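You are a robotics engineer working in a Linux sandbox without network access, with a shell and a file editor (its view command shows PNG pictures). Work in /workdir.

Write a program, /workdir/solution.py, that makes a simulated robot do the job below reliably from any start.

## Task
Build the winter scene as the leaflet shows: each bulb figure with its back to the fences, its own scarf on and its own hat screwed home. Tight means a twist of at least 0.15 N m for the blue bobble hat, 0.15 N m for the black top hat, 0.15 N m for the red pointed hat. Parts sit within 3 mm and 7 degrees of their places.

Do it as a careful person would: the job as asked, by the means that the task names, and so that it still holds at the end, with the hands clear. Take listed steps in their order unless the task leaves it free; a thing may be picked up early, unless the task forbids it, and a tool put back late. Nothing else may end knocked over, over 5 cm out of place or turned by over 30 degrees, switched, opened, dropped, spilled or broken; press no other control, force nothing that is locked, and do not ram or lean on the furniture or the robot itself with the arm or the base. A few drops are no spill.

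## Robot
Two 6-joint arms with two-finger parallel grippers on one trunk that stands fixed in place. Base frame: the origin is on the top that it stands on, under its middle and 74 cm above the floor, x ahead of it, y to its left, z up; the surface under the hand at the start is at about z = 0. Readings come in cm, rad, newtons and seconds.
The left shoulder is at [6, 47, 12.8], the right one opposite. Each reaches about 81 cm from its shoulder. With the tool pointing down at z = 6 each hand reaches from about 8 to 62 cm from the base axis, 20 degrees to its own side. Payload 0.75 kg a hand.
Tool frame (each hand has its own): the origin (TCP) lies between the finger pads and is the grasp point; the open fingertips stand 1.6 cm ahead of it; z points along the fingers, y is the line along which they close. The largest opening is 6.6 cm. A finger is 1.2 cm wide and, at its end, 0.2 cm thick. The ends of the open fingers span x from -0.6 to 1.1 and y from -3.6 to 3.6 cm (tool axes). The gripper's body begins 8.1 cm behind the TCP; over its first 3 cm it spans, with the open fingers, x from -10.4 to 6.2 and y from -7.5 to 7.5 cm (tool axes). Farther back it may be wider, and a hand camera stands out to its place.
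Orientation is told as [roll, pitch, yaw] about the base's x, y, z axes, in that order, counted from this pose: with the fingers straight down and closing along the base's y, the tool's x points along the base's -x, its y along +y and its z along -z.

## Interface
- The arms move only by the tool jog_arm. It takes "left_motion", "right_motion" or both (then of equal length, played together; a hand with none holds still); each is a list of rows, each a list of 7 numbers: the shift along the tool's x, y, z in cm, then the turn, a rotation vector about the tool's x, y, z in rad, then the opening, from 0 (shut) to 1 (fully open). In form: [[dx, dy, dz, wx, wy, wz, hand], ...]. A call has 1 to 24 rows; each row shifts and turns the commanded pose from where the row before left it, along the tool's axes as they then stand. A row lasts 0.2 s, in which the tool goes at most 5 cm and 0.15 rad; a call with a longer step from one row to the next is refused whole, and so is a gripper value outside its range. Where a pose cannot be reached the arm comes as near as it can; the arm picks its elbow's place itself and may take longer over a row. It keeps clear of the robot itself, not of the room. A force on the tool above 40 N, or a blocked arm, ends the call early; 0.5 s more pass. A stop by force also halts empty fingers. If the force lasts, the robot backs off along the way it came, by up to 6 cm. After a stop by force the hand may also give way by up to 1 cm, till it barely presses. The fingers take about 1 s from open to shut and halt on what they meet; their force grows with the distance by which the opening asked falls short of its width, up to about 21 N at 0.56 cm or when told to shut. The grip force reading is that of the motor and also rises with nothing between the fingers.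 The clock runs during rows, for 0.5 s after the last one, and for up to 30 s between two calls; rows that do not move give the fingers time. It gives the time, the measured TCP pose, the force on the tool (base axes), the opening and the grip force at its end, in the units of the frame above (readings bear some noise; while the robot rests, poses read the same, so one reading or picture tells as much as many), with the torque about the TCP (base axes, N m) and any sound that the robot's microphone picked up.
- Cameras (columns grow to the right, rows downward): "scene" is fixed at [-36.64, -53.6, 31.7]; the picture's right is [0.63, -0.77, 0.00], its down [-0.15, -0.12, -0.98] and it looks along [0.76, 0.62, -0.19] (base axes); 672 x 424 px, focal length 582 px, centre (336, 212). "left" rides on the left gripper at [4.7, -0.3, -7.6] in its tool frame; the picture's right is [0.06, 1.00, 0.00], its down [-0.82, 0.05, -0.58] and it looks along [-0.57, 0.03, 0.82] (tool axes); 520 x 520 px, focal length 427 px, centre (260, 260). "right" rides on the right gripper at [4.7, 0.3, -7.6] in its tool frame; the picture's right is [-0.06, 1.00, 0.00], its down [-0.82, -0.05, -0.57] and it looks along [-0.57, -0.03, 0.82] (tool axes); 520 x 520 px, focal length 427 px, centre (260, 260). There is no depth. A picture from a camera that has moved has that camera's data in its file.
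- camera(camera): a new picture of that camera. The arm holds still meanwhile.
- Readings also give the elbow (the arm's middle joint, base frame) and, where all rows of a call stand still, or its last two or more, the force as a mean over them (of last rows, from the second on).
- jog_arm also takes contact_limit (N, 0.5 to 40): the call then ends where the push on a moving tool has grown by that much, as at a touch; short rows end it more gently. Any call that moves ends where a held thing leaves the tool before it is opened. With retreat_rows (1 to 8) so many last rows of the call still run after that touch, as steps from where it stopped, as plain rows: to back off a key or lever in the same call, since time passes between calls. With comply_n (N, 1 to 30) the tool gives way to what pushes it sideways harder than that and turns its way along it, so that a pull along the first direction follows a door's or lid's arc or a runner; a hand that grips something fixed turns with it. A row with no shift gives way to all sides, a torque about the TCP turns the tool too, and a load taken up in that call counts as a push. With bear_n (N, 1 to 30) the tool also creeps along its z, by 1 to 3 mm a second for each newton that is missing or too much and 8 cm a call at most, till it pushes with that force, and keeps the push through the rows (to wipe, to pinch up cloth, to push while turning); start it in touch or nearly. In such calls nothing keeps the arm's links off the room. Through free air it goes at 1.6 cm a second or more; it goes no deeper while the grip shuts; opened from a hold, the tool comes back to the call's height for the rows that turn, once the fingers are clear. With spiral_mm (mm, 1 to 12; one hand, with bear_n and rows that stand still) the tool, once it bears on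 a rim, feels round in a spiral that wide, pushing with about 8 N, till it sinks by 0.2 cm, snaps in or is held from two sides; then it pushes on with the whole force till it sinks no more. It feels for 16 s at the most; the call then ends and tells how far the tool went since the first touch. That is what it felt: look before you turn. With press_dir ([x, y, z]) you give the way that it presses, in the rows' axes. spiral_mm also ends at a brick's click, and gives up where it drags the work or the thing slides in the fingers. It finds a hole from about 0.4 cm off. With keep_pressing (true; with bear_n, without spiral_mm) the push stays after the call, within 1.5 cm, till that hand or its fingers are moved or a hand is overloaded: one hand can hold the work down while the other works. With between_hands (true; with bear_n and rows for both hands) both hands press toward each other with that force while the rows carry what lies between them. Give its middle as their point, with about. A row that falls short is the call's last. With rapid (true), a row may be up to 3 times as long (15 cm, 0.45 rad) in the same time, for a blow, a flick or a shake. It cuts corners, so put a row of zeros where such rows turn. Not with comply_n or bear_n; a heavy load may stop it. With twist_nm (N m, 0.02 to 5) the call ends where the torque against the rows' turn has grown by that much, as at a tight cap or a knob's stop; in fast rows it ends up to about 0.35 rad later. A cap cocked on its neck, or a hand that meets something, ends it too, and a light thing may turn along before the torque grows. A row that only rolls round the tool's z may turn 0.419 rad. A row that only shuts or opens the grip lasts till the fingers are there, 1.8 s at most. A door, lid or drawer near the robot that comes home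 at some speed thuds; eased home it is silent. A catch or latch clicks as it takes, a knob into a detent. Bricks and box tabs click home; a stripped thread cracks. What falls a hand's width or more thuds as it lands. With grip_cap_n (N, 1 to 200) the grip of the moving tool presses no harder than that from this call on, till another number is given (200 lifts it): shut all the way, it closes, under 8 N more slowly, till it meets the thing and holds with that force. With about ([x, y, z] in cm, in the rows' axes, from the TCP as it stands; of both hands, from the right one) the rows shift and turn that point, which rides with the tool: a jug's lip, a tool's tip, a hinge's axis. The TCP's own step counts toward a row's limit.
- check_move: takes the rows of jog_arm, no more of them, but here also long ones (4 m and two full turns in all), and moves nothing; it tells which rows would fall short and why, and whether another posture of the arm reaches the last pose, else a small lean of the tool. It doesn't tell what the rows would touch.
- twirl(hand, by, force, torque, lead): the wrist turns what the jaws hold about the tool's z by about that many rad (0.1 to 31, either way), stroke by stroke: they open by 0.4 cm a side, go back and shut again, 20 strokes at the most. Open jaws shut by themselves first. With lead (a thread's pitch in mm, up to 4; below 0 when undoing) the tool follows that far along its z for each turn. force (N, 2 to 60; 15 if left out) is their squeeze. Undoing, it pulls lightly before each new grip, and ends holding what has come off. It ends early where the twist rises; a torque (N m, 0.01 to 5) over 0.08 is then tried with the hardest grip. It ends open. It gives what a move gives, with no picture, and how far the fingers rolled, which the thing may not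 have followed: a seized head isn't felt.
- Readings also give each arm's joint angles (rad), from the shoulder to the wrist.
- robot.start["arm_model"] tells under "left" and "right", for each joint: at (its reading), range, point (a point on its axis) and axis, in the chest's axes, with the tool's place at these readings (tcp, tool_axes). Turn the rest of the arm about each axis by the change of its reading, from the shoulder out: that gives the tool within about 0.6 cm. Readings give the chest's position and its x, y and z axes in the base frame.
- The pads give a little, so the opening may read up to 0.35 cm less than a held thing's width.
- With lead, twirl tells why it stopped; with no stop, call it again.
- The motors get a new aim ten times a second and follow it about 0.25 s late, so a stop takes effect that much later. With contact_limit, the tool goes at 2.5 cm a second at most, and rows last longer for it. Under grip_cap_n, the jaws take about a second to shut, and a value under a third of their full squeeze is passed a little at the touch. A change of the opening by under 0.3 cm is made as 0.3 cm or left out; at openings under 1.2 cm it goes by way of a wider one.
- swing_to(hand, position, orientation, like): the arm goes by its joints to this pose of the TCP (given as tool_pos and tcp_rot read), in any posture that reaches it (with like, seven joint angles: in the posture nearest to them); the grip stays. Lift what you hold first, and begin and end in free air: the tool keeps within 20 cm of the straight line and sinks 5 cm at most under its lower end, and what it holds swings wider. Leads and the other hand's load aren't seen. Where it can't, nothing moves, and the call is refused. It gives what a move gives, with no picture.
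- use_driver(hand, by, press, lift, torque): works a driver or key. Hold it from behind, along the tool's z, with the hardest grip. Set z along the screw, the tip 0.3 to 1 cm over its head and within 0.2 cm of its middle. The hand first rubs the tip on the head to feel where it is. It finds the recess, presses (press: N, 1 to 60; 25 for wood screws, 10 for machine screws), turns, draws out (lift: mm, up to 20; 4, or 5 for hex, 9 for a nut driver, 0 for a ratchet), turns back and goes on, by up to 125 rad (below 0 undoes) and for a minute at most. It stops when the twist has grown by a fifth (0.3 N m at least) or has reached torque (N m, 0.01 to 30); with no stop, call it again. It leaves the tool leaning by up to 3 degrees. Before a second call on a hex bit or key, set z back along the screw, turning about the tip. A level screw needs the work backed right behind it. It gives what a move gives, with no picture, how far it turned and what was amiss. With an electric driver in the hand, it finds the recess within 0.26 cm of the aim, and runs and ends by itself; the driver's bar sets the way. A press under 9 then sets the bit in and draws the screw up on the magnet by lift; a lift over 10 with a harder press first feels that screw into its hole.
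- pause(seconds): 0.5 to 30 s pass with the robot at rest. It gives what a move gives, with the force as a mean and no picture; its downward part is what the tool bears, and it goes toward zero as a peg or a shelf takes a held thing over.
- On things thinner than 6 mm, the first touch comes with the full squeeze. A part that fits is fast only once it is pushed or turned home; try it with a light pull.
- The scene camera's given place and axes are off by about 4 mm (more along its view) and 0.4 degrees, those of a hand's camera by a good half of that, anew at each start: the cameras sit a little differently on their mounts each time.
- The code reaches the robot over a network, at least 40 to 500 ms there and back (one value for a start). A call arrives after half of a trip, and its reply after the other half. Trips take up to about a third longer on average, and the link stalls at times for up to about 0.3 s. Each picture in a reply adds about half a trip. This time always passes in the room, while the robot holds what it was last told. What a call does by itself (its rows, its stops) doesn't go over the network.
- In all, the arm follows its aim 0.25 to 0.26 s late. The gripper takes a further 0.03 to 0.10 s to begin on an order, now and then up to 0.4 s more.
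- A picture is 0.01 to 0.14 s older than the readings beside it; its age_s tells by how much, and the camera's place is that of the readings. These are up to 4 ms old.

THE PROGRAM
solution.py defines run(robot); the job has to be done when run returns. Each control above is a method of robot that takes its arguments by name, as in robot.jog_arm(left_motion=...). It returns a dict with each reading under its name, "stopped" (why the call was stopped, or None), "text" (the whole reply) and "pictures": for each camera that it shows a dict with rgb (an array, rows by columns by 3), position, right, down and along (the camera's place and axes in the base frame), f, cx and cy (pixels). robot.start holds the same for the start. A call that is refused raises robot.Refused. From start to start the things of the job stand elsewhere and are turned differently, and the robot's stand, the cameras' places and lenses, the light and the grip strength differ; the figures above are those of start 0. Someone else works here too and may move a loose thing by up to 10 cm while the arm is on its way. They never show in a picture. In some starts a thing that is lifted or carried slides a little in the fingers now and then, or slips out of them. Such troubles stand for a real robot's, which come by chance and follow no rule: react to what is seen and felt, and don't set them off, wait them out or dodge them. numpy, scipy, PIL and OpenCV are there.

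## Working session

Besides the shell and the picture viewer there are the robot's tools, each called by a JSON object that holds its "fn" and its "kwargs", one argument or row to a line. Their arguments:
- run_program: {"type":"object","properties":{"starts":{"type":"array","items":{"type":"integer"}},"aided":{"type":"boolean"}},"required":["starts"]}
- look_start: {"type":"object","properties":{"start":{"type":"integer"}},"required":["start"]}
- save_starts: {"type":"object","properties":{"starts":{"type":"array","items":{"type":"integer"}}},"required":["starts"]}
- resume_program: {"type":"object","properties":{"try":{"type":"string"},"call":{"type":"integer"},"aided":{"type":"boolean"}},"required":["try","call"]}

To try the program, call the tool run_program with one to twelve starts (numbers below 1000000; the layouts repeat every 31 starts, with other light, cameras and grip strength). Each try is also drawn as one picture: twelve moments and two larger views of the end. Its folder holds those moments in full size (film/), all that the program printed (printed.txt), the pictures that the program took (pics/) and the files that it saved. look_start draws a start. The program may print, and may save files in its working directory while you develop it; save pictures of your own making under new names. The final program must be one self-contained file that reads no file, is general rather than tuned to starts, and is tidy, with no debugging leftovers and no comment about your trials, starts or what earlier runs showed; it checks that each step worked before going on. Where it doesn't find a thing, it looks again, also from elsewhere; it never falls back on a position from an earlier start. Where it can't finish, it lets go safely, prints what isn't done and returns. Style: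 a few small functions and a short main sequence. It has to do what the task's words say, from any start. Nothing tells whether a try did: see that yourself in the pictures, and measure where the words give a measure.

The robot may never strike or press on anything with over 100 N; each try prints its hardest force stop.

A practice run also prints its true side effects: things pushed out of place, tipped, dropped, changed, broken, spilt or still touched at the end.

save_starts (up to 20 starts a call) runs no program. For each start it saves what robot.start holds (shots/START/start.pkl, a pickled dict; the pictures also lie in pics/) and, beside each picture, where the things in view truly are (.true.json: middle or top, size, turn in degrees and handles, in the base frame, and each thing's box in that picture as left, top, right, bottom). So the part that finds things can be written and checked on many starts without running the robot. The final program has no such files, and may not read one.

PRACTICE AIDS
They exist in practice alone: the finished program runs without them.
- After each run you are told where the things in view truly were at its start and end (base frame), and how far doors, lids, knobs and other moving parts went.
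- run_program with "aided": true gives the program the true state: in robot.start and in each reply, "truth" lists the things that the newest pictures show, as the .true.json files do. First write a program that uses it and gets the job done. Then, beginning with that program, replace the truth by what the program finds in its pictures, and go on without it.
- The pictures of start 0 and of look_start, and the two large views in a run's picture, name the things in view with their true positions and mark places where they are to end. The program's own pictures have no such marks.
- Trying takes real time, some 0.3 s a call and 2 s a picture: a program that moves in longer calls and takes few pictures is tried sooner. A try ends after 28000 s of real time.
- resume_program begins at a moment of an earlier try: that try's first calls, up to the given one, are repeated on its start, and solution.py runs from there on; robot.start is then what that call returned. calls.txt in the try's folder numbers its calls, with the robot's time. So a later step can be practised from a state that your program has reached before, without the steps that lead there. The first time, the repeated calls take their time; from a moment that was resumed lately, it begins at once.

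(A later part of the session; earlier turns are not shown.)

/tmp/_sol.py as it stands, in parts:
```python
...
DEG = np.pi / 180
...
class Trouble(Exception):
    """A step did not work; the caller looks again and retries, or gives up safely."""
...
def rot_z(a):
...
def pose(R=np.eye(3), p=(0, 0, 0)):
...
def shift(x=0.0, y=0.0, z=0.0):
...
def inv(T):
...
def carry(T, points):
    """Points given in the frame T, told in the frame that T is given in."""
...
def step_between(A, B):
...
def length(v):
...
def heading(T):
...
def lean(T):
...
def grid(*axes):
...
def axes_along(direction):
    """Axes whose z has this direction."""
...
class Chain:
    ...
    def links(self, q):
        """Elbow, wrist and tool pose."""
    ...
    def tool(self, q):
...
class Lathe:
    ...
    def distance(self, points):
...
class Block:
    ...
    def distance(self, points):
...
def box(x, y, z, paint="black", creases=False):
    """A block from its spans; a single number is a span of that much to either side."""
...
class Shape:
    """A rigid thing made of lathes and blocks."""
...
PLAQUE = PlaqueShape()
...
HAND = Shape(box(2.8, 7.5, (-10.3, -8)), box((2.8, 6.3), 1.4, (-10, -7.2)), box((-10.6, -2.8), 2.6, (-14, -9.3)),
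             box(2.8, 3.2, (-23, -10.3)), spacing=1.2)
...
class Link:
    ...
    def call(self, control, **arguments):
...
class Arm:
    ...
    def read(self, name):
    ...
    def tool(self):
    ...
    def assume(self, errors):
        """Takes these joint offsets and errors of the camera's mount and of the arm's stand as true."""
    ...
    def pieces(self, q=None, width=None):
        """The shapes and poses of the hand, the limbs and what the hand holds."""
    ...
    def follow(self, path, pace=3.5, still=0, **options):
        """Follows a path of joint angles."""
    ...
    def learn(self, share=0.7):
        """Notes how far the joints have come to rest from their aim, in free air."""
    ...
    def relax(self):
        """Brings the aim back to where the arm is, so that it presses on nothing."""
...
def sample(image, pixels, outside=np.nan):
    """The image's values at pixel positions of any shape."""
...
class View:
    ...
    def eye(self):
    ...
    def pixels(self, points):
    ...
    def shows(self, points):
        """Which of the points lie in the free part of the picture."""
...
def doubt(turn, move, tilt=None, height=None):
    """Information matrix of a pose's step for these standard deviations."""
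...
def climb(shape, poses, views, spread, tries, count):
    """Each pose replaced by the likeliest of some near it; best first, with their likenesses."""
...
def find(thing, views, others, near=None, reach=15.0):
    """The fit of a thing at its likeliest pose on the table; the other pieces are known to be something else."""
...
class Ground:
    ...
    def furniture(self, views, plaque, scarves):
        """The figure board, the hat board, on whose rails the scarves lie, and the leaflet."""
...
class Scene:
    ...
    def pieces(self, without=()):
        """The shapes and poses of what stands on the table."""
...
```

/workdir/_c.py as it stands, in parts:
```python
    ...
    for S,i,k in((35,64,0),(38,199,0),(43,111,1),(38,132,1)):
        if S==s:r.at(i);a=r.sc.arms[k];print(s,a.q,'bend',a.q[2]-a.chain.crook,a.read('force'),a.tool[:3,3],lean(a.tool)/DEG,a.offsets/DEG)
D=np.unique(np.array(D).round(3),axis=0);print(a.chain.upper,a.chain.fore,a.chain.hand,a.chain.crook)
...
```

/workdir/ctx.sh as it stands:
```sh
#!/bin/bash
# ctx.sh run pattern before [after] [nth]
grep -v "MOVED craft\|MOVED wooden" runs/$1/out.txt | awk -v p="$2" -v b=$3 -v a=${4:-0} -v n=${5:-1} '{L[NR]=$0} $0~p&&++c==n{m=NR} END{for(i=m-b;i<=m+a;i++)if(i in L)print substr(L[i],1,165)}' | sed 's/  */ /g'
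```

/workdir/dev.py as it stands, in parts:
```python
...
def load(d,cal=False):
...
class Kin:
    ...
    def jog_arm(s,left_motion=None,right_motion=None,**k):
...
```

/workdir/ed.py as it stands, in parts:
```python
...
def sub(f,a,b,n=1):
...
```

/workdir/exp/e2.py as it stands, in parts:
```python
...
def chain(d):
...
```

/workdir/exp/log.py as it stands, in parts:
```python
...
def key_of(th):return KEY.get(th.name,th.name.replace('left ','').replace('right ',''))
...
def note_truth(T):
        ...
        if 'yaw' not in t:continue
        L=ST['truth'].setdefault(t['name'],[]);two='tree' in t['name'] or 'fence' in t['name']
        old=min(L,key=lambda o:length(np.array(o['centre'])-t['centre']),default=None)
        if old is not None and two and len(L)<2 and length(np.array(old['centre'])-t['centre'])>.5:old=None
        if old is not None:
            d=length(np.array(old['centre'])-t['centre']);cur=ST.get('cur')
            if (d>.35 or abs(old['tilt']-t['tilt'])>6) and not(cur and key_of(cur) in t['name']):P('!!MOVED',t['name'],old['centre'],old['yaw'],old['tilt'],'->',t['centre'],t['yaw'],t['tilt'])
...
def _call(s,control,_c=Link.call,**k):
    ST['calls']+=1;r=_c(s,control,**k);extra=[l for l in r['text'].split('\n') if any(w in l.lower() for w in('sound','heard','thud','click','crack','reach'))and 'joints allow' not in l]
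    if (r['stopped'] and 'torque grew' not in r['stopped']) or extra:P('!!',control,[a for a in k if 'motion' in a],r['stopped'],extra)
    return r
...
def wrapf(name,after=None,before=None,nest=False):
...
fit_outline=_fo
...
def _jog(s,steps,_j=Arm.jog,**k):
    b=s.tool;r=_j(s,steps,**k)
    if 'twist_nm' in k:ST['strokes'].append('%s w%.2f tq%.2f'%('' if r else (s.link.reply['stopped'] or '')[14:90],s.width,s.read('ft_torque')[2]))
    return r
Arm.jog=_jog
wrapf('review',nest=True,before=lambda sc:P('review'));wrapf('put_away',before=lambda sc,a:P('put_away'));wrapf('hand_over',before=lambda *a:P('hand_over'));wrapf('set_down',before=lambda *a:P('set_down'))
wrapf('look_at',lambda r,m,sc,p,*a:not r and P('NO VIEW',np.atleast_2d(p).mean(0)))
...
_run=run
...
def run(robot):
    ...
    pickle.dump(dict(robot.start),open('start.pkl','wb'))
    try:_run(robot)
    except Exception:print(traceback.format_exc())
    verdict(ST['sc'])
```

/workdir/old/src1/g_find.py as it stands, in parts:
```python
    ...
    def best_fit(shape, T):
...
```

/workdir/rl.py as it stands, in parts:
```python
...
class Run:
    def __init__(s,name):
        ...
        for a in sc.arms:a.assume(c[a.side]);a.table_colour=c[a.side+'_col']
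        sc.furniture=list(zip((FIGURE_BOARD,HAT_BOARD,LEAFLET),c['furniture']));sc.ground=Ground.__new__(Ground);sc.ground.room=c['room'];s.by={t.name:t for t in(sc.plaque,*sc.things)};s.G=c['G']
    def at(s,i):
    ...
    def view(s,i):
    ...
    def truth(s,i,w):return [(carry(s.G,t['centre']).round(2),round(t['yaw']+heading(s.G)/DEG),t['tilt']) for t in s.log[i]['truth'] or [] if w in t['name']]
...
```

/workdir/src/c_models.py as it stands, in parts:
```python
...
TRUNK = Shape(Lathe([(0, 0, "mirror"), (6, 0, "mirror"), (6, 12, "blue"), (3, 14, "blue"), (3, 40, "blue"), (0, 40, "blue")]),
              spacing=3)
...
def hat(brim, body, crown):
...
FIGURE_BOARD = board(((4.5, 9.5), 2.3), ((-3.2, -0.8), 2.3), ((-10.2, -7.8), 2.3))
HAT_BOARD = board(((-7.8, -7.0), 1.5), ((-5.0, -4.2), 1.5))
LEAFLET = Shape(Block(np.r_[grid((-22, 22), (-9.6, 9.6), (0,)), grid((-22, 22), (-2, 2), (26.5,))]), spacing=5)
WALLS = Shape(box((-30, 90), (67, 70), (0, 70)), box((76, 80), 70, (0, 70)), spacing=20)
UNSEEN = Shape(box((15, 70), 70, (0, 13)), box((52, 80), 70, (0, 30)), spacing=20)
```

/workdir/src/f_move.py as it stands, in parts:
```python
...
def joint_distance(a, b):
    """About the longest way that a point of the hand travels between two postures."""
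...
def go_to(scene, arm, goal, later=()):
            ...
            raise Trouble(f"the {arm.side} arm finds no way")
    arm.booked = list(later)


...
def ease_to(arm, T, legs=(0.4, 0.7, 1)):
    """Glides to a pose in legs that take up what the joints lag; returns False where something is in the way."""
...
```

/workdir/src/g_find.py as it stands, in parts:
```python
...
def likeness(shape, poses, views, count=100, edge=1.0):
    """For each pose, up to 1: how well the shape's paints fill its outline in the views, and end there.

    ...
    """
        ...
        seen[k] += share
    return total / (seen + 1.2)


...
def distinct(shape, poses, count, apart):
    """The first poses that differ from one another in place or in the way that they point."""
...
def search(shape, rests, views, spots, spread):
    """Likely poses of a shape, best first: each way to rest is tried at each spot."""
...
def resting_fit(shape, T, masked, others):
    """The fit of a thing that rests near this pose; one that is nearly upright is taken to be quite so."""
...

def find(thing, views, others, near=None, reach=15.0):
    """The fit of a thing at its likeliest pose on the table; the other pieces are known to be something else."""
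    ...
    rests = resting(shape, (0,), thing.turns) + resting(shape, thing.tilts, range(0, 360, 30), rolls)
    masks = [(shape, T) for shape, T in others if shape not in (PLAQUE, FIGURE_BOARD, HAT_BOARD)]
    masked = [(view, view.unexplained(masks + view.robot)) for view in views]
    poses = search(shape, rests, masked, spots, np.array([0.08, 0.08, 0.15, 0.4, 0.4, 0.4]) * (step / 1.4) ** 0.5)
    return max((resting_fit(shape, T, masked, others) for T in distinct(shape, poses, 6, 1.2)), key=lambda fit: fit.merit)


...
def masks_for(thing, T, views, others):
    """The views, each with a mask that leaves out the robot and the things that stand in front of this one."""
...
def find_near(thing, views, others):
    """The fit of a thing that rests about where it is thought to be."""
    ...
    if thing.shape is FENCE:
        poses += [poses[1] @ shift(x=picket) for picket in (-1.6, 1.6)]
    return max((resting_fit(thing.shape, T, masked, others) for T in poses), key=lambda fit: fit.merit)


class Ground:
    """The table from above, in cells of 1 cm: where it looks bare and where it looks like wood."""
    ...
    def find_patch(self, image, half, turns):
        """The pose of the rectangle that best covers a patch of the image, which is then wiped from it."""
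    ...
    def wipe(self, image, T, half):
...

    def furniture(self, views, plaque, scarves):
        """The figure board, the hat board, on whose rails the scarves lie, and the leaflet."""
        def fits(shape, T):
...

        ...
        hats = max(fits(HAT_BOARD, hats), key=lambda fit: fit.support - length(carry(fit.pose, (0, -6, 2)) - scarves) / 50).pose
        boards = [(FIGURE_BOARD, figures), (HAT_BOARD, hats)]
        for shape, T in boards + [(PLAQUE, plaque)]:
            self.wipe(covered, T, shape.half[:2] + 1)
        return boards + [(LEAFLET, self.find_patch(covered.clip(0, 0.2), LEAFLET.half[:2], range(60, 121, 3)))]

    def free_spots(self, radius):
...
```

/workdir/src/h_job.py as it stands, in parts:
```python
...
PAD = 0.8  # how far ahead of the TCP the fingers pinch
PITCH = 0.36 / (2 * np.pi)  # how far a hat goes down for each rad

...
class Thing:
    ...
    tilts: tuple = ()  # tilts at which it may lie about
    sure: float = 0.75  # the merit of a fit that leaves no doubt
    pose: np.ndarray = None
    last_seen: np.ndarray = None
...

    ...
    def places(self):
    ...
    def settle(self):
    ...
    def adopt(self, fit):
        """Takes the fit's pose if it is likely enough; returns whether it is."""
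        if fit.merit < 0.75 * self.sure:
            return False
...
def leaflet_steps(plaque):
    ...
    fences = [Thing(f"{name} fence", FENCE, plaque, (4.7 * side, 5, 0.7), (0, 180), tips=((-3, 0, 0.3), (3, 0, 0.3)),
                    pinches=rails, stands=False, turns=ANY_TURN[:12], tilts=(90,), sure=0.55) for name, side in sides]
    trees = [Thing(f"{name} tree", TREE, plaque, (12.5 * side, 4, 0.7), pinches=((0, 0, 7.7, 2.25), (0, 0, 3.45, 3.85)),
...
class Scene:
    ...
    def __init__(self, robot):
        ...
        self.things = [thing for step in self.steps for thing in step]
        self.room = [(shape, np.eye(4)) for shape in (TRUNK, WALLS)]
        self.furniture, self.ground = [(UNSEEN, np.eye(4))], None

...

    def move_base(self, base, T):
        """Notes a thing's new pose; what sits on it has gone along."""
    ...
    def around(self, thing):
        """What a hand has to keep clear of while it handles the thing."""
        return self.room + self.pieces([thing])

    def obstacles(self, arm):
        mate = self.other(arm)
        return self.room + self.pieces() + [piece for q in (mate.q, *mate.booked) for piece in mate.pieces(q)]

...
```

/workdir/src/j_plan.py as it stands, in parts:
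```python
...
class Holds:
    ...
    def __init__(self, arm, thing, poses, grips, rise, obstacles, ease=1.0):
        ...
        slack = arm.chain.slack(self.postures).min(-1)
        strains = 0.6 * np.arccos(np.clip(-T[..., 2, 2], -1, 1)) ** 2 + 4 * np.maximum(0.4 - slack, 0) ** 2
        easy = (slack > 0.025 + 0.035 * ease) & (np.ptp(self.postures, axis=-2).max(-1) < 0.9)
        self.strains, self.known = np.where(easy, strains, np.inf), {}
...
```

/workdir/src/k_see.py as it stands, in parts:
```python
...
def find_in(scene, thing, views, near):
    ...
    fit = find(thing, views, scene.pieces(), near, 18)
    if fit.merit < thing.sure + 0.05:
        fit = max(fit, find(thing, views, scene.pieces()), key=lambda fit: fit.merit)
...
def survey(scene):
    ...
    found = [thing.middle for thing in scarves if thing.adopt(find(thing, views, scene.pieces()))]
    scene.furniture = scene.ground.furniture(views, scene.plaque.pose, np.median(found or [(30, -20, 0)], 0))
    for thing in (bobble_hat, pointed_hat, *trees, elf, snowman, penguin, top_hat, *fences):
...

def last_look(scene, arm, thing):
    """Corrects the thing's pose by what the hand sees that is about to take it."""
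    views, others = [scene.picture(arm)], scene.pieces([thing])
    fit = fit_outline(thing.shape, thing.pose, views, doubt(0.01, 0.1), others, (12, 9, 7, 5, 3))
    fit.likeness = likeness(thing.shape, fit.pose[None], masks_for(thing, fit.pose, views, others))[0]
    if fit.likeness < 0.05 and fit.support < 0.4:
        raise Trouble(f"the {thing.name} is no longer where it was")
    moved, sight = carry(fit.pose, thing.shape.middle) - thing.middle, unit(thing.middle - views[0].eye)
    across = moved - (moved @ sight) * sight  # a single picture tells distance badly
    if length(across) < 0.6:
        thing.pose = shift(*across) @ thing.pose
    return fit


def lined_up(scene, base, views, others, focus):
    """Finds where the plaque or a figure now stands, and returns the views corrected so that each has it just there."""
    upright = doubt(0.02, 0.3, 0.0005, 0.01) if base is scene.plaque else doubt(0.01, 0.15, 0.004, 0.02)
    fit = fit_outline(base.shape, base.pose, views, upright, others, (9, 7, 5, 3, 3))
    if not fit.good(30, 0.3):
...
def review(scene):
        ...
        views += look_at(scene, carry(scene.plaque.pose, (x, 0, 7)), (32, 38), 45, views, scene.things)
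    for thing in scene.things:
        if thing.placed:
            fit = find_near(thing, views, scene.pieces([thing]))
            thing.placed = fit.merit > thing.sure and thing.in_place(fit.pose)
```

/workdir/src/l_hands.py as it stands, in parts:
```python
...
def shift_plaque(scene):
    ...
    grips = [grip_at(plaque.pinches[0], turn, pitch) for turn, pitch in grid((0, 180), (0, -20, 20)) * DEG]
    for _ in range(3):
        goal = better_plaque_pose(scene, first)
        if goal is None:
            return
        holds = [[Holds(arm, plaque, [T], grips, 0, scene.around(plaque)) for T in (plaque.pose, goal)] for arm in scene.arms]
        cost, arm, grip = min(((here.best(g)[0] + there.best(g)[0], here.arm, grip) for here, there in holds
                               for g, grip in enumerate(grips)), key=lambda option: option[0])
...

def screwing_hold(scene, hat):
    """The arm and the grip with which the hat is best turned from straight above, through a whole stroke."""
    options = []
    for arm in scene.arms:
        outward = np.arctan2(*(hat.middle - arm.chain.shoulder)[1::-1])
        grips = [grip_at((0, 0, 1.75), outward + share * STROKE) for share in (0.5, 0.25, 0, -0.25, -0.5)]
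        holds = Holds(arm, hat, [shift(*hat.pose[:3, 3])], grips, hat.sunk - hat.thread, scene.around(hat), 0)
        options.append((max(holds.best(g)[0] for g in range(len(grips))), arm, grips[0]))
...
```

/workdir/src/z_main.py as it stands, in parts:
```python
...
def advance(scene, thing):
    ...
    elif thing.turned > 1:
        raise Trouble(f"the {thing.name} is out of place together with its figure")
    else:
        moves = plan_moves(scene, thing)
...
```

```bash
cd /workdir; sed -i 's/a.offsets/a.chain.offsets/' _c.py; python3 _c.py; ./ctx.sh 038_start32 "was blocked" 6 1; grep -h "was blocked" runs/038_start32/out.txt | cut -c150-420;  ./ctx.sh 038_start34 "would meet" 4 3; ./ctx.sh 038_start43 "would meet" 4 3
```

```text
35 [-0.08  0.78  0.96  0.3   1.25 -0.02] bend 0.7652340338693445 [0.9 0.3 2.2] [63.86 45.99  5.63] 163.87310182938674 [ 0.89  0.3   0.04 -2.34  1.    2.84]
38 [ 0.88  0.9   0.61 -0.    1.63 -0.79] bend 0.4109477811952351 [ 3.2 -4.2 -0.5] [42.55  3.33  8.67] 179.22750049077908 [-0.48  0.29 -0.2   0.2   0.78  1.8 ]
38 [ 0.52  0.24  1.86 -0.41  0.81 -2.06] bend 1.663582620047992 [1.8 1.1 3.8] [ 46.78 -30.16   6.95] 159.0134151129765 [-0.79 -0.3  -0.19  2.14  0.63 -2.95]
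43 [ 1.02  0.91  0.57  0.05  0.97 -0.1 ] bend 0.3716685396757481 [ 6.1 11.1 -0.4] [41.83 12.95 14.03] 141.05381888336225 [ 0.44  0.02 -0.32 -0.84  0.98  2.68]
30.587191763873975 30.005181219249454 19.973464897207993 0.19590164839624657
0 0.3 58 [13.74 15.36 34.66]
0.3 0.4 174 [ 8.89 16.28 17.89]
0.4 0.5 284 [ 9.64 15.85 20.75]
0.5 0.6 401 [ 5.48 15.15 17.68]
0.6 0.8 765 [ 9.82 14.   17.92]
0.8 1.2 2177 [ 5.11 11.5  14.53]
1.2 3 4229 [ 3.16  7.07 32.13]
w 0 0.35 13 [3.71 6.25 7.34]
w 0.35 0.5 56 [2.95 6.31 8.59]
w 0.5 0.8 256 [ 3.77  6.76 11.56]
w 0.8 3 6074 [ 3.57  9.62 32.13]
 2206 find elf [201, 202] m0.58(l0.15 s0.60 n109) Terr[ 0.01 -0.02 -0.26] tilt 5/0 yaw1
 2214 near [201, 202, 203] m0.47(l-0.08 s0.61 n137) Terr[ 0.02 -0.01 -0.25] tilt 5/0 yaw-11 | d[-0.05 0.46 -0.15] t5.1 y-12.6
 2214 find elf [201, 202, 203] m0.60(l0.11 s0.57 n130) face Terr[ 0.02 -0.12 -0.24] tilt 0/0 yaw-0
 2214 == penguin 4 cpu212 real1473 mem278 call957
 2233 near [204, 205] m0.01(l-0.17 s0.55 n51) Terr[-0.71 -0.33 -0.67] tilt 0/10 yaw-3 | d[-0.15 0.53 -0.48] t0.0 y-2.8
 2233 find penguin [204, 205] m0.14(l-0.05 s0.44 n65) Terr[-0.13 0.04 -0.17] tilt 14/10 yaw-6
 2238 !! jog_arm ['left_motion'] stopped in row 8 (left hand): the arm was blocked; the commanded pose is now the measured one ["left hand out of reach, approached
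Trying again: the left arm was stopped on its way.
each, approached as far as the arm can: row 7 (row 7: the arm would meet the robot's body; short by 0.6 cm and 0.017 rad)"]
 524 plan left p0 @[ 0. 0. 10.2] in
 534 last 65 m0.65(l0.30 s0.68 n78) [ 0.01 -0.01 -0. ] Terr[-0.13 0.16 -0.28] tilt 0/0 yaw2
 541 grasp left 2.42 [0.03 0.03 0.1 ]
 565 ease True [ 0.1 -0.16 0.57]
 580 !! jog_arm ['right_motion'] None ["right hand out of reach, approached as far as the arm can: row 5 (row 5: the arm would meet the robot's body; short by 1.4
 589 base s0.97 n171 d[0.15 0.02 0.01] t0.0 y-0.1
 589 load [67, 68, 69] s0.72 n293 d[0.08 0.16 0.18] t0.7 y-1.5 Tmm[ 0.6 0.2 -0.2] tilt 0/1 yaw-0
 615 lineup 26s d[-0.06 0.02 0.02] t0.1 y-0.2
 89 cal 16 miss 3.5 [34.26 8.29] -164.4 G [-0.4 0.41]
 195 find yellow scarf 38 m1.18(l0.59 s0.59 n292) Terr[ 0.37 0.03 -0.11] tilt 0/0
 195 find red scarf 38 m1.29(l0.71 s0.57 n263) Terr[ 0.2 -0.01 -0.08] tilt 0/0
```

```bash
cd /workdir; cat > _c.py <<'E'
from rl import *
r=Run('038_start35')
def bp(v,u,z=0):
    d=v.pose[:3,:3]@np.r_[(np.array(u)*1.3-v.centre)/v.f,1];return v.eye+d*(z-v.eye[2])/d[2]
v=r.view(64);print(bp(v,(117,222)),bp(v,(290,280)));a=r.sc.arms[0];print(a.tool.round(2),a.chain.links(a.q)[:2])
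v=r.view(62);print(bp(v,(106,264)),bp(v,(330,252)),bp(v,(10,170)))
P=carry(a.tool,HAND.points);print(P.min(0),P.max(0))
E
python3 _c.py; ls runs/038_start35/film; sed -n 222,236p runs/038_start35/calls.txt
```

```text
[73.94 41.02  0.  ] [73.83 52.17 -0.  ]
[[-0.98 -0.13  0.16 63.86]
 [-0.17  0.96 -0.23 45.99]
 [-0.12 -0.25 -0.96  5.63]
 [ 0.    0.    0.    1.  ]] (array([31.24, 48.54, 29.96]), array([60.73, 50.57, 24.82]))
[73.95 69.37  0.  ] [44.24 69.07  0.  ] [77.38 51.16  0.  ]
[49.07 29.34 21.69] [64.71 46.22 39.15]
00_0s.png
01_29s.png
02_66s.png
03_90s.png
04_142s.png
05_185s.png
06_308s.png
07_382s.png
08_534s.png
09_669s.png
10_874s.png
11_964s.png
222 566.9 s jog_arm
223 572.0 s jog_arm
224 573.5 s jog_arm
225 579.3 s jog_arm
226 579.7 s camera
227 582.0 s jog_arm
228 582.4 s camera
229 586.9 s jog_arm
230 587.2 s camera
231 591.4 s jog_arm
232 591.7 s camera
233 597.7 s jog_arm
234 600.8 s jog_arm
235 601.1 s camera
236 608.6 s jog_arm
```

```bash
cd /workdir; cat > _c.py <<'E'
from rl import *
def wall_at(views, line, way):
    distances = np.arange(60, 82, 0.25)
    points, total = line + distances[:, None, None] * way, 0
    for view in views:
        shown = view.shows(points.reshape(-1, 3)).reshape(points.shape[:2])
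        light = np.where(shown, sample(view.brightness, view.pixels(points)), np.nan)
        total = total + np.nan_to_num(np.minimum(np.abs(light[2:] - light[:-2]), 0.5) - 0.15).sum(1)
    k=total.argmax();far=np.abs(distances[1:-1]-distances[1+k])>1.5
    return distances[1 + k],round(total[k]),round(total[far].max())
for s in(32,34,35,36,38,39,43,47):
    r=Run('038_start%d'%s);V=[r.view(i) for i,l in enumerate(r.log) if l['tag'] in('survey','calibrate_arms')]
    print(s,len(V),wall_at(V,grid((0,),range(-50,60,2),(0,)),np.array([1,0,0])),wall_at(V,grid(range(20,68,2),(0,),(0,)),np.array([0,1,0])),r.sc.furniture[1][1][:2,3],r.sc.furniture[2][1][:2,3])
r=Run('038_start34');V=[r.view(i) for i in range(97,117)];th=r.by['purple scarf'];others=r.sc.pieces();T0=r.truth(100,'purple')[0][0];print(T0)
def _climb(shape,poses,*a,_c=climb):
    P,s=_c(shape,poses,*a);d=length(P[:,:3,:3]@shape.middle+P[:,:3,3]-T0);print(len(P),'best',s[0].round(2),P[0,:3,3],'nearest',d.min().round(2),d.argmin(),s[d.argmin()].round(2));return P,s
climb.__globals__['climb']=_climb
for k in range(2):f=find(th,V,others);print(f.merit,f.pose[:3,3])
E
python3 _c.py
```

```text
32 38 (np.float64(74.5), 16, 14) (np.float64(69.75), 11, 8) [ 37.72 -28.12] [63.  3.]
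34 38 (np.float64(60.5), 9, 8) (np.float64(63.25), 14, 11) [ 36.38 -22.58] [63.  8.]
35 38 (np.float64(62.25), 32, 20) (np.float64(69.5), 10, 6) [ 37.34 -28.59] [62.  1.]
36 38 (np.float64(62.75), 16, 14) (np.float64(68.75), 6, 5) [ 37.26 -27.43] [63.  3.]
38 38 (np.float64(74.0), 14, 13) (np.float64(64.5), 8, 5) [ 37.05 -22.28] [63.  9.]
39 38 (np.float64(71.0), 11, 3) (np.float64(63.5), 4, 2) [ 32.47 -22.74] [58. 10.]
43 38 (np.float64(63.0), 10, 4) (np.float64(60.25), 12, 12) [ 36.52 -22.32] [63.  9.]
47 47 (np.float64(65.5), 9, -2) (np.float64(65.0), 9, 4) [ 37.8  -32.08] [41. 62.]
[ 30.57 -22.68   2.  ]
3000 best 0.0 [12.2 44.   1.1] nearest 0.68 1137 -0.02
500 best 0.0 [12.2 44.   1.1] nearest 22.79 314 0.0
150 best 0.0 [12.2 44.   1.1] nearest 23.73 50 0.0
50 best 0.0 [12.2 44.   1.1] nearest 23.73 42 0.0
20 best 0.0 [12.2 44.   1.1] nearest 31.37 12 0.0
14 best 0.0 [12.2 44.   1.1] nearest 31.37 12 0.0
12 best 0.0 [12.2 44.   1.1] nearest 31.37 11 0.0
0.011264367816091955 [12.4  44.18  1.64]
3000 best 0.44 [ 30.6  -22.67   1.26] nearest 0.24 0 0.44
500 best 0.44 [ 30.6  -22.67   1.26] nearest 0.24 0 0.44
150 best 0.46 [ 30.98 -22.75   1.5 ] nearest 0.44 0 0.46
50 best 0.54 [ 30.83 -22.72   1.48] nearest 0.26 0 0.54
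20 best 0.55 [ 30.87 -22.7    1.42] nearest 0.3 0 0.55
14 best 0.57 [ 30.87 -22.51   1.55] nearest 0.3 0 0.57
12 best 0.6 [ 30.86 -22.57   1.47] nearest 0.28 0 0.6
1.2926926777656975 [ 30.87 -22.56   1.57]
```

```bash
cd /workdir; cat > solution.py <<'E'
import numpy as np,sys
def run(robot):
    sys.stdout=open('out.txt','w',buffering=1)
    def jog(rows,**k):
        r=robot.jog_arm(left_motion=rows,**k);print(r['left_tool_pos'],r['left_tcp_rot'],r['left_joint angles'][3],r['stopped'],[l[:230] for l in r['text'].split('\n') if 'reach' in l]);return r
    Z=[0]*6+[1]
    jog([[0,0,-3,0,0,0,1]]*3+[Z]*2)
    jog([[-2,0,0,0,0,0,1]]*6+[Z]*2)
    jog([[-2,0,0,0,0,0,1]]*7+[Z]*2)
    jog([[2,0,0,0,0,0,1]]*7+[Z]*2)
    jog([[-2,0,0,0,0,0,1]]*7+[[2,0,0,0,0,0,1]]*7+[Z]*2)
    jog([[2,0,0,0,0,0,1]]*6+[Z]*2)
E
```

```text
(no output)
```

{"fn": "run_program", "kwargs": {
  "starts": [0],
  "aided": true
}}

```text
start 0: the program ran to its end; ended at 14 s after 6 calls; force stops 0; side effects: none; picture: runs/039_start0/film.png
truly, at the start (base frame, cm): pale blue plaque middle [26.8, 6.3, 0.9], turned -8.0 degrees; penguin bulb middle [44.4, 37.1, 6.6], turned -89.0 degrees; yellow scarf ring middle [31.0, -30.3, 2.0], turned 90.0 degrees; snowman bulb middle [44.5, 29.6, 6.6], turned 1.0 degrees; red scarf ring middle [31.0, -14.7, 2.0], turned 90.0 degrees; elf bulb middle [44.3, 44.6, 6.6], turned -89.0 degrees; purple scarf ring middle [31.0, -22.5, 2.0], turned 90.0 degrees; wooden fir tree middle [35.2, 49.6, 4.9], turned 1.0 degrees; craft stick fence middle [28.4, 42.9, 4.0], turned -89.0 degrees; wooden fir tree middle [35.5, 29.0, 5.7], turned 91.0 degrees; craft stick fence middle [28.5, 30.9, 4.0], turned -89.0 degrees; blue bobble hat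 middle [48.2, -17.1, 3.1], turned -9.0 degrees; black top hat middle [23.2, -10.2, 2.2], turned 83.0 degrees; red pointed hat middle [42.3, -12.0, 2.2], turned 80.0 degrees; figure board middle [37.4, 37.1, 1.2], turned -89.0 degrees; hat board middle [37.0, -22.5, 0.8], turned -90.0 degrees
truly, at the end (base frame, cm): pale blue plaque middle [26.8, 6.3, 0.9], turned -8.0 degrees; penguin bulb middle [44.4, 37.1, 6.6], turned -89.0 degrees; yellow scarf ring middle [31.0, -30.3, 2.0], turned 90.0 degrees; snowman bulb middle [44.5, 29.6, 6.6], turned 1.0 degrees; red scarf ring middle [31.0, -14.7, 2.0], turned 90.0 degrees; elf bulb middle [44.3, 44.6, 6.6], turned -89.0 degrees; purple scarf ring middle [31.0, -22.5, 2.0], turned 90.0 degrees; wooden fir tree middle [35.2, 49.6, 4.9], turned 1.0 degrees; craft stick fence middle [28.4, 42.9, 4.0], turned -89.0 degrees; wooden fir tree middle [35.5, 29.0, 5.7], turned 91.0 degrees; craft stick fence middle [28.5, 30.9, 4.0], turned -89.0 degrees; blue bobble hat middle [48.2, -17.1, 3.1], turned -9.0 degrees; black top hat middle [23.2, -10.2, 2.2], turned 83.0 degrees; red pointed hat middle [42.3, -12.0, 2.2], turned 80.0 degrees; hat board middle [37.0, -22.5, 0.8], turned -90.0 degrees; winter scene leaflet middle [63.0, 7.5, 13.3], turned -90.0 degrees
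```

```bash
cd /workdir; cat runs/039_start0/out.txt
```

```text
[36.55, 26.11, 34.62] [0.016, 0.019, 0.002] 0.969 None []
[42.62, 25.87, 34.49] [0.016, 0.019, -0.003] 0.536 None ['left hand out of reach, approached as far as the arm can: row 4 (row 4: joint 5 at its end (1 is at the shoulder); short by 1.9 cm and 0.0 rad)']
[42.94, 25.88, 34.36] [0.014, 0.017, -0.004] 0.524 None ['left hand out of reach, approached as far as the arm can: row 1 (row 1: joint 5 at its end (1 is at the shoulder); short by 1.6 cm and 0.0 rad)']
[29.56, 26.08, 34.46] [0.017, 0.014, 0.0] 1.243 None []
[29.51, 26.14, 34.36] [0.016, 0.012, 0.001] 1.253 None []
[17.33, 25.9, 34.51] [0.012, 0.004, 0.0] 1.497 None []
```

```bash
cd /workdir; cat > _c.py <<'E'
from ed import sub
f='src/g_find.py'
sub(f,'''    return total / (seen + 1.2)
''','''    return total / (seen + 1.2) - 0.3 * np.exp(-3 * seen)
''')
sub(f,'''        boards = [(FIGURE_BOARD, figures), (HAT_BOARD, hats)]
        for shape, T in boards + [(PLAQUE, plaque)]:
            self.wipe(covered, T, shape.half[:2] + 1)
        return boards + [(LEAFLET, self.find_patch(covered.clip(0, 0.2), LEAFLET.half[:2], range(60, 121, 3)))]
''','''        behind = np.abs(grid(*map(np.arange, self.SIZE)) + self.CORNER - (figures + hats)[:2, 3] / 2 - (26, 0)) < (13, 27)
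        covered *= behind.all(1).reshape(self.SIZE)
        leaflet = self.find_patch(covered.clip(0, 0.2), LEAFLET.half[:2], range(60, 121, 3))
        return [(FIGURE_BOARD, figures), (HAT_BOARD, hats), (LEAFLET, leaflet), (WALLS, shift(*(figures + hats)[:3, 3] / 2))]
''')
sub(f,'''    def furniture(self, views, plaque, scarves):
        """The figure board, the hat board, on whose rails the scarves lie, and the leaflet."""''','''    def furniture(self, views, scarves):
        """The figure board, the hat board, on whose rails the scarves lie, and the leaflet and walls beyond them."""''')
sub(f,'''def find(thing, views''','''def best_fit(thing, poses, masked, others):
    """The best of the fits that start from these poses; one at a tilt that the thing seldom has counts for less."""
    def worth(fit):
        return fit.merit - 0.15 * (np.abs(lean(fit.pose) / DEG - np.array([0, *thing.tilts])).min() > 6)

    return max((resting_fit(thing.shape, T, masked, others) for T in poses), key=worth)


def find(thing, views''')
sub(f,'''    return max((resting_fit(shape, T, masked, others) for T in distinct(shape, poses, 6, 1.2)), key=lambda fit: fit.merit)
''','''    return best_fit(thing, distinct(shape, poses, 6, 1.2), masked, others)
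''')
sub(f,'''        poses += [poses[1] @ shift(x=picket) for picket in (-1.6, 1.6)]
    return max((resting_fit(thing.shape, T, masked, others) for T in poses), key=lambda fit: fit.merit)
''','''        poses += [T @ shift(x=picket) for T in poses[:2] for picket in (-1.6, 1.6)]
    return best_fit(thing, poses, masked, others)
''')
sub(f,'''if shape not in (PLAQUE, FIGURE_BOARD, HAT_BOARD)]''','''if shape not in (PLAQUE, FIGURE_BOARD, HAT_BOARD, WALLS)]''')
f='src/c_models.py'
sub(f,'''WALLS = Shape(box((-30, 90), (67, 70), (0, 70)), box((76, 80), 70, (0, 70)), spacing=20)
UNSEEN = Shape(box((15, 70), 70, (0, 13)), box((52, 80), 70, (0, 30)), spacing=20)''','''WALLS = Shape(box(60, (65.5, 80), (0, 70)), box((36, 50), 80, (0, 70)), spacing=20)  # from midway between the boards
UNSEEN = Shape(box((15, 70), 70, (0, 13)), box((48, 80), 70, (0, 30)), box((66, 80), 70, (0, 70)), box(80, (62, 80), (0, 70)),
               spacing=20)''')
f='src/h_job.py'
sub(f,'''        self.room = [(shape, np.eye(4)) for shape in (TRUNK, WALLS)]
''','')
sub(f,'''        return self.room + self.pieces([thing])''','''        return [(TRUNK, np.eye(4))] + self.pieces([thing])''')
sub(f,'''        return self.room + self.pieces() + [piece''','''        return self.around(None) + [piece''')
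sub(f,'''    sure: float = 0.75  # the merit of a fit that leaves no doubt
''','''    least_merit: float = 0.56  # of a fit that is believed
''')
sub(f,'fit.merit < 0.75 * self.sure','fit.merit < self.least_merit')
sub(f,'sure=0.55','least_merit=0.45')
sub(f,'''PITCH = 0.36''','''SURE = 0.75  # the merit of a fit that leaves no doubt
PITCH = 0.36''')
sub(f,'''    def move_base(''','''    def covered(self, thing):
        """Whether a scarf or a hat has been put on over it."""
        later = self.things[self.things.index(thing) + 1:]
        return any(t.base in (thing, thing.base) and not t.snug and (t.placed or t.turned) for t in later)

    def move_base(''')
f='src/k_see.py'
sub(f,'thing.sure','SURE',0)
sub(f,'furniture(views, scene.plaque.pose, np','furniture(views, np')
sub(f,'(fit.merit > SURE or count > 2)','(fit.merit > SURE or count > 3)')
sub(f,'''    for thing in scene.things:
        if thing.placed:
            fit''','''    for thing in scene.things:
        if thing.placed:
            thing.settle()
    for thing in scene.things:
        if thing.placed and not scene.covered(thing):
            fit''')
s=open(f).read();a=s.index('def last_look(');b=s.index('def lined_up(')
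s=s[:a]+'''def last_look(scene, arm, thing):
    """Corrects the thing's pose by what the hand sees that is about to take it. One picture tells nothing of distance."""
    view, others = scene.picture(arm), scene.pieces([thing])
    across = axes_along(thing.middle - view.eye)[:, :2]
    guesses = [shift(*across @ step) @ thing.pose for step in grid(*[(0, -0.45, 0.45)] * 2)]
    fits = [fit_outline(thing.shape, T, [view], doubt(0.01, 0.1), others, (12, 8, 5, 3)) for T in guesses]
    masked = masks_for(thing, thing.pose, [view], others)
    for fit in fits:
        fit.likeness = likeness(thing.shape, fit.pose[None], masked)[0]
    moves = [(carry(fit.pose, thing.shape.middle) - thing.middle) @ across for fit in fits]
    fit, move = max(zip(fits, moves), key=lambda pair: pair[0].support + pair[0].likeness - 0.3 * pair[1] @ pair[1])
    if fit.likeness < 0.05 and fit.support < 0.4:
        raise Trouble(f"the {thing.name} is no longer where it was")
    thing.pose = shift(*across @ move) @ thing.pose
    return fit


'''+s[b:];open(f,'w').write(s)
f='src/f_move.py'
sub(f,'''    arm.booked = list(later)
''','''    for _ in range(3):
        if joint_distance(arm.q, goal) > 0.6:
            arm.follow([goal], still=1)
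            arm.learn()
    arm.booked = list(later)
''')
f='src/j_plan.py'
sub(f,'''        strains = 0.6 * np.arccos(np.clip(-T[..., 2, 2], -1, 1)) ** 2 + 4 * np.maximum(0.4 - slack, 0) ** 2
''','''        bend = self.postures[..., 2].min(-1) - arm.chain.crook
        strains = (0.6 * np.arccos(np.clip(-T[..., 2, 2], -1, 1)) ** 2 + 4 * np.maximum(0.4 - slack, 0) ** 2
                   + 12 * np.maximum(0.65 - bend, 0) ** 2)
''')
f='src/l_hands.py'
sub(f,'''def screwing_hold(scene, hat):
    """The arm and the grip with which the hat is best turned from straight above, through a whole stroke."""
    options = []
''','''def screwing_hold(scene, hat):
    """The arm and the grip with which the hat is best turned from straight above, through a whole stroke."""
    options, place = [], shift(*hat.places()[0][:3, 3])
''')
sub(f,"[shift(*hat.pose[:3, 3])], grips, hat.sunk","[place], grips, hat.sunk")
s=open(f).read()+'''

def straighten(scene, hat):
    """Stands a tilted figure upright again by the hat that is screwed onto it."""
    place = shift(*hat.places()[0][:3, 3])
    if length(step_between(place, hat.pose)[3:]) > 3:
        raise Trouble(f"the {hat.base.name} has come out of its pocket with its hat on")
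    arm, grip = screwing_hold(scene, hat)
    grip = grasp(scene, arm, hat, hat.pose @ pose(rot_z(-heading(hat.pose))), grip)
    ease_to(arm, shift(z=-0.2) @ place @ inv(grip))
    arm.relax()
    hat.pose = arm.tool @ grip
    draw_off(arm, hat, grip)
'''
open(f,'w').write(s)
f='src/z_main.py'
sub(f,'''        raise Trouble(f"the {thing.name} is out of place together with its figure")
''','''        straighten(scene, thing)
''')
f='exp/log.py'
sub(f,'''        if old is not None and two and len(L)<2 and length(np.array(old['centre'])-t['centre'])>.5:old=None
        if old is not None:
''','''        if two:
            same=[u for u in T if u['name']==t['name']]
            if len({tuple(u['centre']) for u in same})>1:L[:]=list({tuple(u['centre']):u for u in same}.values());continue
            if old is not None and length(np.array(old['centre'])-t['centre'])<.5:L.remove(old)
            L.append(t);L[:]=L[-4:];continue
        if old is not None:
''')
sub(f,"P('!!',control,[a for a in k if 'motion' in a],r['stopped'],extra)","P('!!',(r['stopped'] or '').replace('the commanded pose is now the measured one','')[:100],[e.split('can:')[-1] for e in extra],[(a.q,a.tool[:3,3].round(),a.read('force')) for a in ST['sc'].arms if a.side+'_motion' in k],ST['tag'])")
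sub(f,"(s.link.reply['stopped'] or '')[14:90]","'!'")
sub(f,"wrapf('set_down',","wrapf('straighten',before=lambda *a:P('straighten'));wrapf('set_down',")
sub(f,"'fence' in t['name']\n","'fence' in t['name']\n",0)
sub(f,'''    try:_run(robot)
''','''    try:resumed(robot,*RESUME) if 'RESUME' in globals() else _run(robot)
''')
s=open(f).read()+'''
def resumed(robot,name,call):
    d='/workdir/runs/'+name;f=open(d+'/states.pkl','rb')
    while True:
        S=pickle.load(f)
        if S['call']==call:break
    class R:
        start=pickle.load(open(d+'/start.pkl','rb'))
        def __getattr__(s,k):return getattr(robot,k)
    pickle.dump(R.start,open('start.pkl','wb'));open('cal.pkl','wb').write(open(d+'/cal.pkl','rb').read())
    sc=Scene(R());ST.update(G=S['G'],truth=S['truth'],calls=call);sc.link.call('pause',seconds=.5)
    for a,x in zip(sc.arms,S['arms']):a.__dict__.update(x);a.assume(x['errors'])
    for t,x in zip((sc.plaque,*sc.things),S['things']):t.__dict__.update(x)
    F=S['furniture'];sc.furniture=list(zip((FIGURE_BOARD,HAT_BOARD,LEAFLET,WALLS),[*F[:3],shift(*(F[0]+F[1])[:3,3]/2)]));sc.ground=Ground.__new__(Ground);sc.ground.room=S['room']
    if 'patch' in globals():patch(sc)
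    build(sc);free_hands(sc)
'''
open(f,'w').write(s)
f='rl.py'
sub(f,"sc.furniture=list(zip((FIGURE_BOARD,HAT_BOARD,LEAFLET),c['furniture']))","F=c['furniture'];sc.furniture=list(zip((FIGURE_BOARD,HAT_BOARD,LEAFLET,WALLS),[*F[:3],shift(*(F[0]+F[1])[:3,3]/2)]))")
E
python3 _c.py; cat > _c.py <<'E'
from rl import *
def terr(r,i,th,T):
    ts=[t for k in range(max(i-3,0),i+1) for t in r.truth(k,key_of(th))];m=carry(T,th.shape.middle)
    if not ts:return 'T?'
    t=min(ts,key=lambda t:length(t[0]-m));return '%s t%.0f/%d'%((m-t[0]).round(2),lean(T)/DEG,t[2])
import re
for s in(32,34,36,38,39,43,47):
    r=Run('038_start%d'%s);cur=None;L=open(r.d+'/out.txt').read().split('\n');seen=set()
    for l in L:
        m=re.search(r'== (.*) \d+ cpu',l)
        if m:cur=r.by[m.group(1)];first=cur.name not in seen;seen.add(cur.name)
        m=re.search(r'near  (\[.*?\])',l)
        if m and 'fence' in cur.name and first:
            idx=eval(m.group(1));V=[r.view(i) for i in idx];r.at(idx[0]);f=find_near(cur,V,r.sc.pieces([cur]));print(s,idx,'%.2f'%f.merit,terr(r,idx[-1],cur,f.pose),'was',l[l.index(' m'):][:6],'survey',terr(r,idx[-1],cur,cur.pose))
            k=idx[-1]+1
            if 'last %d'%k in ' '.join(L) or s in(39,47):
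                v=r.view(k);r.sc.picture,old=(lambda a:v),r.sc.picture;m0=cur.middle
                try:f=last_look(r.sc,v.arm,cur);print('    last l%.2f s%.2f n%d'%(f.likeness,f.support,f.count),cur.middle-m0)
                except Trouble as e:print('    ',e)
                del r.sc.picture
E
python3 _c.py
```

```text
32 [143, 144] 0.78 [-0.29  0.04  0.19] t0/0 was  m0.78 survey [-0.24  0.05  0.24] t0/0
    last l0.18 s0.74 n123 [ 0.05 -0.01 -0.  ]
32 [152, 153] 0.82 [-0.18 -0.04  0.11] t0/0 was  m0.82 survey [-0.25  0.61  0.21] t13/0
    last l0.18 s0.74 n128 [0.   0.02 0.01]
34 [199, 200] 0.67 [-0.11  0.04  0.06] t0/0 was  m0.67 survey [-0.03  0.07  0.04] t0/0
    last l0.18 s0.66 n76 [0.04 0.05 0.02]
34 [208, 209] 0.03 [ 1.89 11.18 -0.08] t0/0 was  m0.24 survey [ 0.57 12.08  0.05] t0/0
34 [208, 209, 210] -0.03 [ 2.11 12.   -0.98] t5/0 was  m0.00 survey [ 0.57 12.08  0.05] t0/0
34 [219, 220] 0.68 [-0.04  0.06  0.06] t0/0 was  m0.69 survey [-0.06  0.09  0.07] t0/0
    last l0.15 s0.68 n137 [ 0.07 -0.01 -0.  ]
36 [130, 131] 0.65 [0.21 0.04 0.14] t0/0 was  m0.65 survey [0.21 0.   0.17] t0/0
    last l0.17 s0.69 n141 [ 0.03 -0.01 -0.01]
36 [139, 140] 0.63 [0.27 0.1  0.09] t0/0 was  m0.63 survey [0.3  0.04 0.18] t0/0
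    last l0.15 s0.64 n128 [0.05 0.   0.  ]
38 [175, 176] 0.71 [ 0.11 -0.09  0.15] t0/0 was  m0.71 survey [ 0.16 -0.06  0.08] t0/0
    last l0.20 s0.69 n131 [-0.02 -0.02 -0.01]
38 [193, 194] 0.69 [ 0.11 -0.1   0.13] t0/0 was  m0.56 survey [ 0.41  0.17 -0.22] t0/0
    last l0.15 s0.56 n110 [ 0.11 -0.02 -0.01]
39 [136, 137] 0.84 [0.19 0.06 0.1 ] t0/0 was  m0.84 survey [0.23 0.07 0.15] t0/0
    last l0.15 s0.70 n119 [0.05 0.02 0.  ]
39 [145, 146] 0.59 [0.22 0.05 0.14] t0/3 was  m0.68 survey [0.17 0.02 0.18] t0/3
    last l0.05 s0.50 n127 [-0.04  0.37 -0.11]
43 [161, 162] 0.72 [-0.11 -0.03  0.13] t0/0 was  m0.72 survey [-0.14 -0.02  0.16] t0/0
    last l0.17 s0.77 n133 [ 0.09 -0.   -0.  ]
43 [170, 171] 0.70 [-0.1  -0.02  0.15] t0/0 was  m0.70 survey [-0.11 -0.08  0.22] t0/0
    last l0.18 s0.73 n124 [-0.02 -0.04 -0.01]
47 [155, 156] 0.65 [ 0.06 -0.15  0.15] t0/0 was  m0.65 survey [ 0.01 -0.09  0.14] t0/0
    last l0.25 s0.66 n95 [-0.08  0.06  0.01]
47 [168, 169] 0.71 [ 0.03 -0.09  0.12] t0/0 was  m0.72 survey [ 0.   -0.04 -0.03] t0/0
    last l-0.03 s0.77 n148 [0.43 0.04 0.07]
```

```bash
cd /workdir && ls && wc -l src/*.py && cat build.sh
```

```text
_c.py
_r1.py
build.sh
cal
ctx.sh
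data
dev.py
ed.py
exp
keep_grip
mont.py
old
pics
rl.py
runs
shots
solution.py
src
start0
tab.py
tab2.py
v
   173 src/a_geom.py
   187 src/b_shapes.py
    99 src/c_models.py
   147 src/d_arm.py
   268 src/e_view.py
   163 src/f_move.py
   223 src/g_find.py
   164 src/h_job.py
   223 src/j_plan.py
   200 src/k_see.py
   254 src/l_hands.py
    75 src/z_main.py
  2176 total
#!/bin/bash
# usage: build.sh [dev files...]  -> solution.py
cd /workdir; cat src/[a-y]_*.py "$@" > solution.py; python3 -c "import ast;ast.parse(open('solution.py').read())"; wc -l solution.py
```

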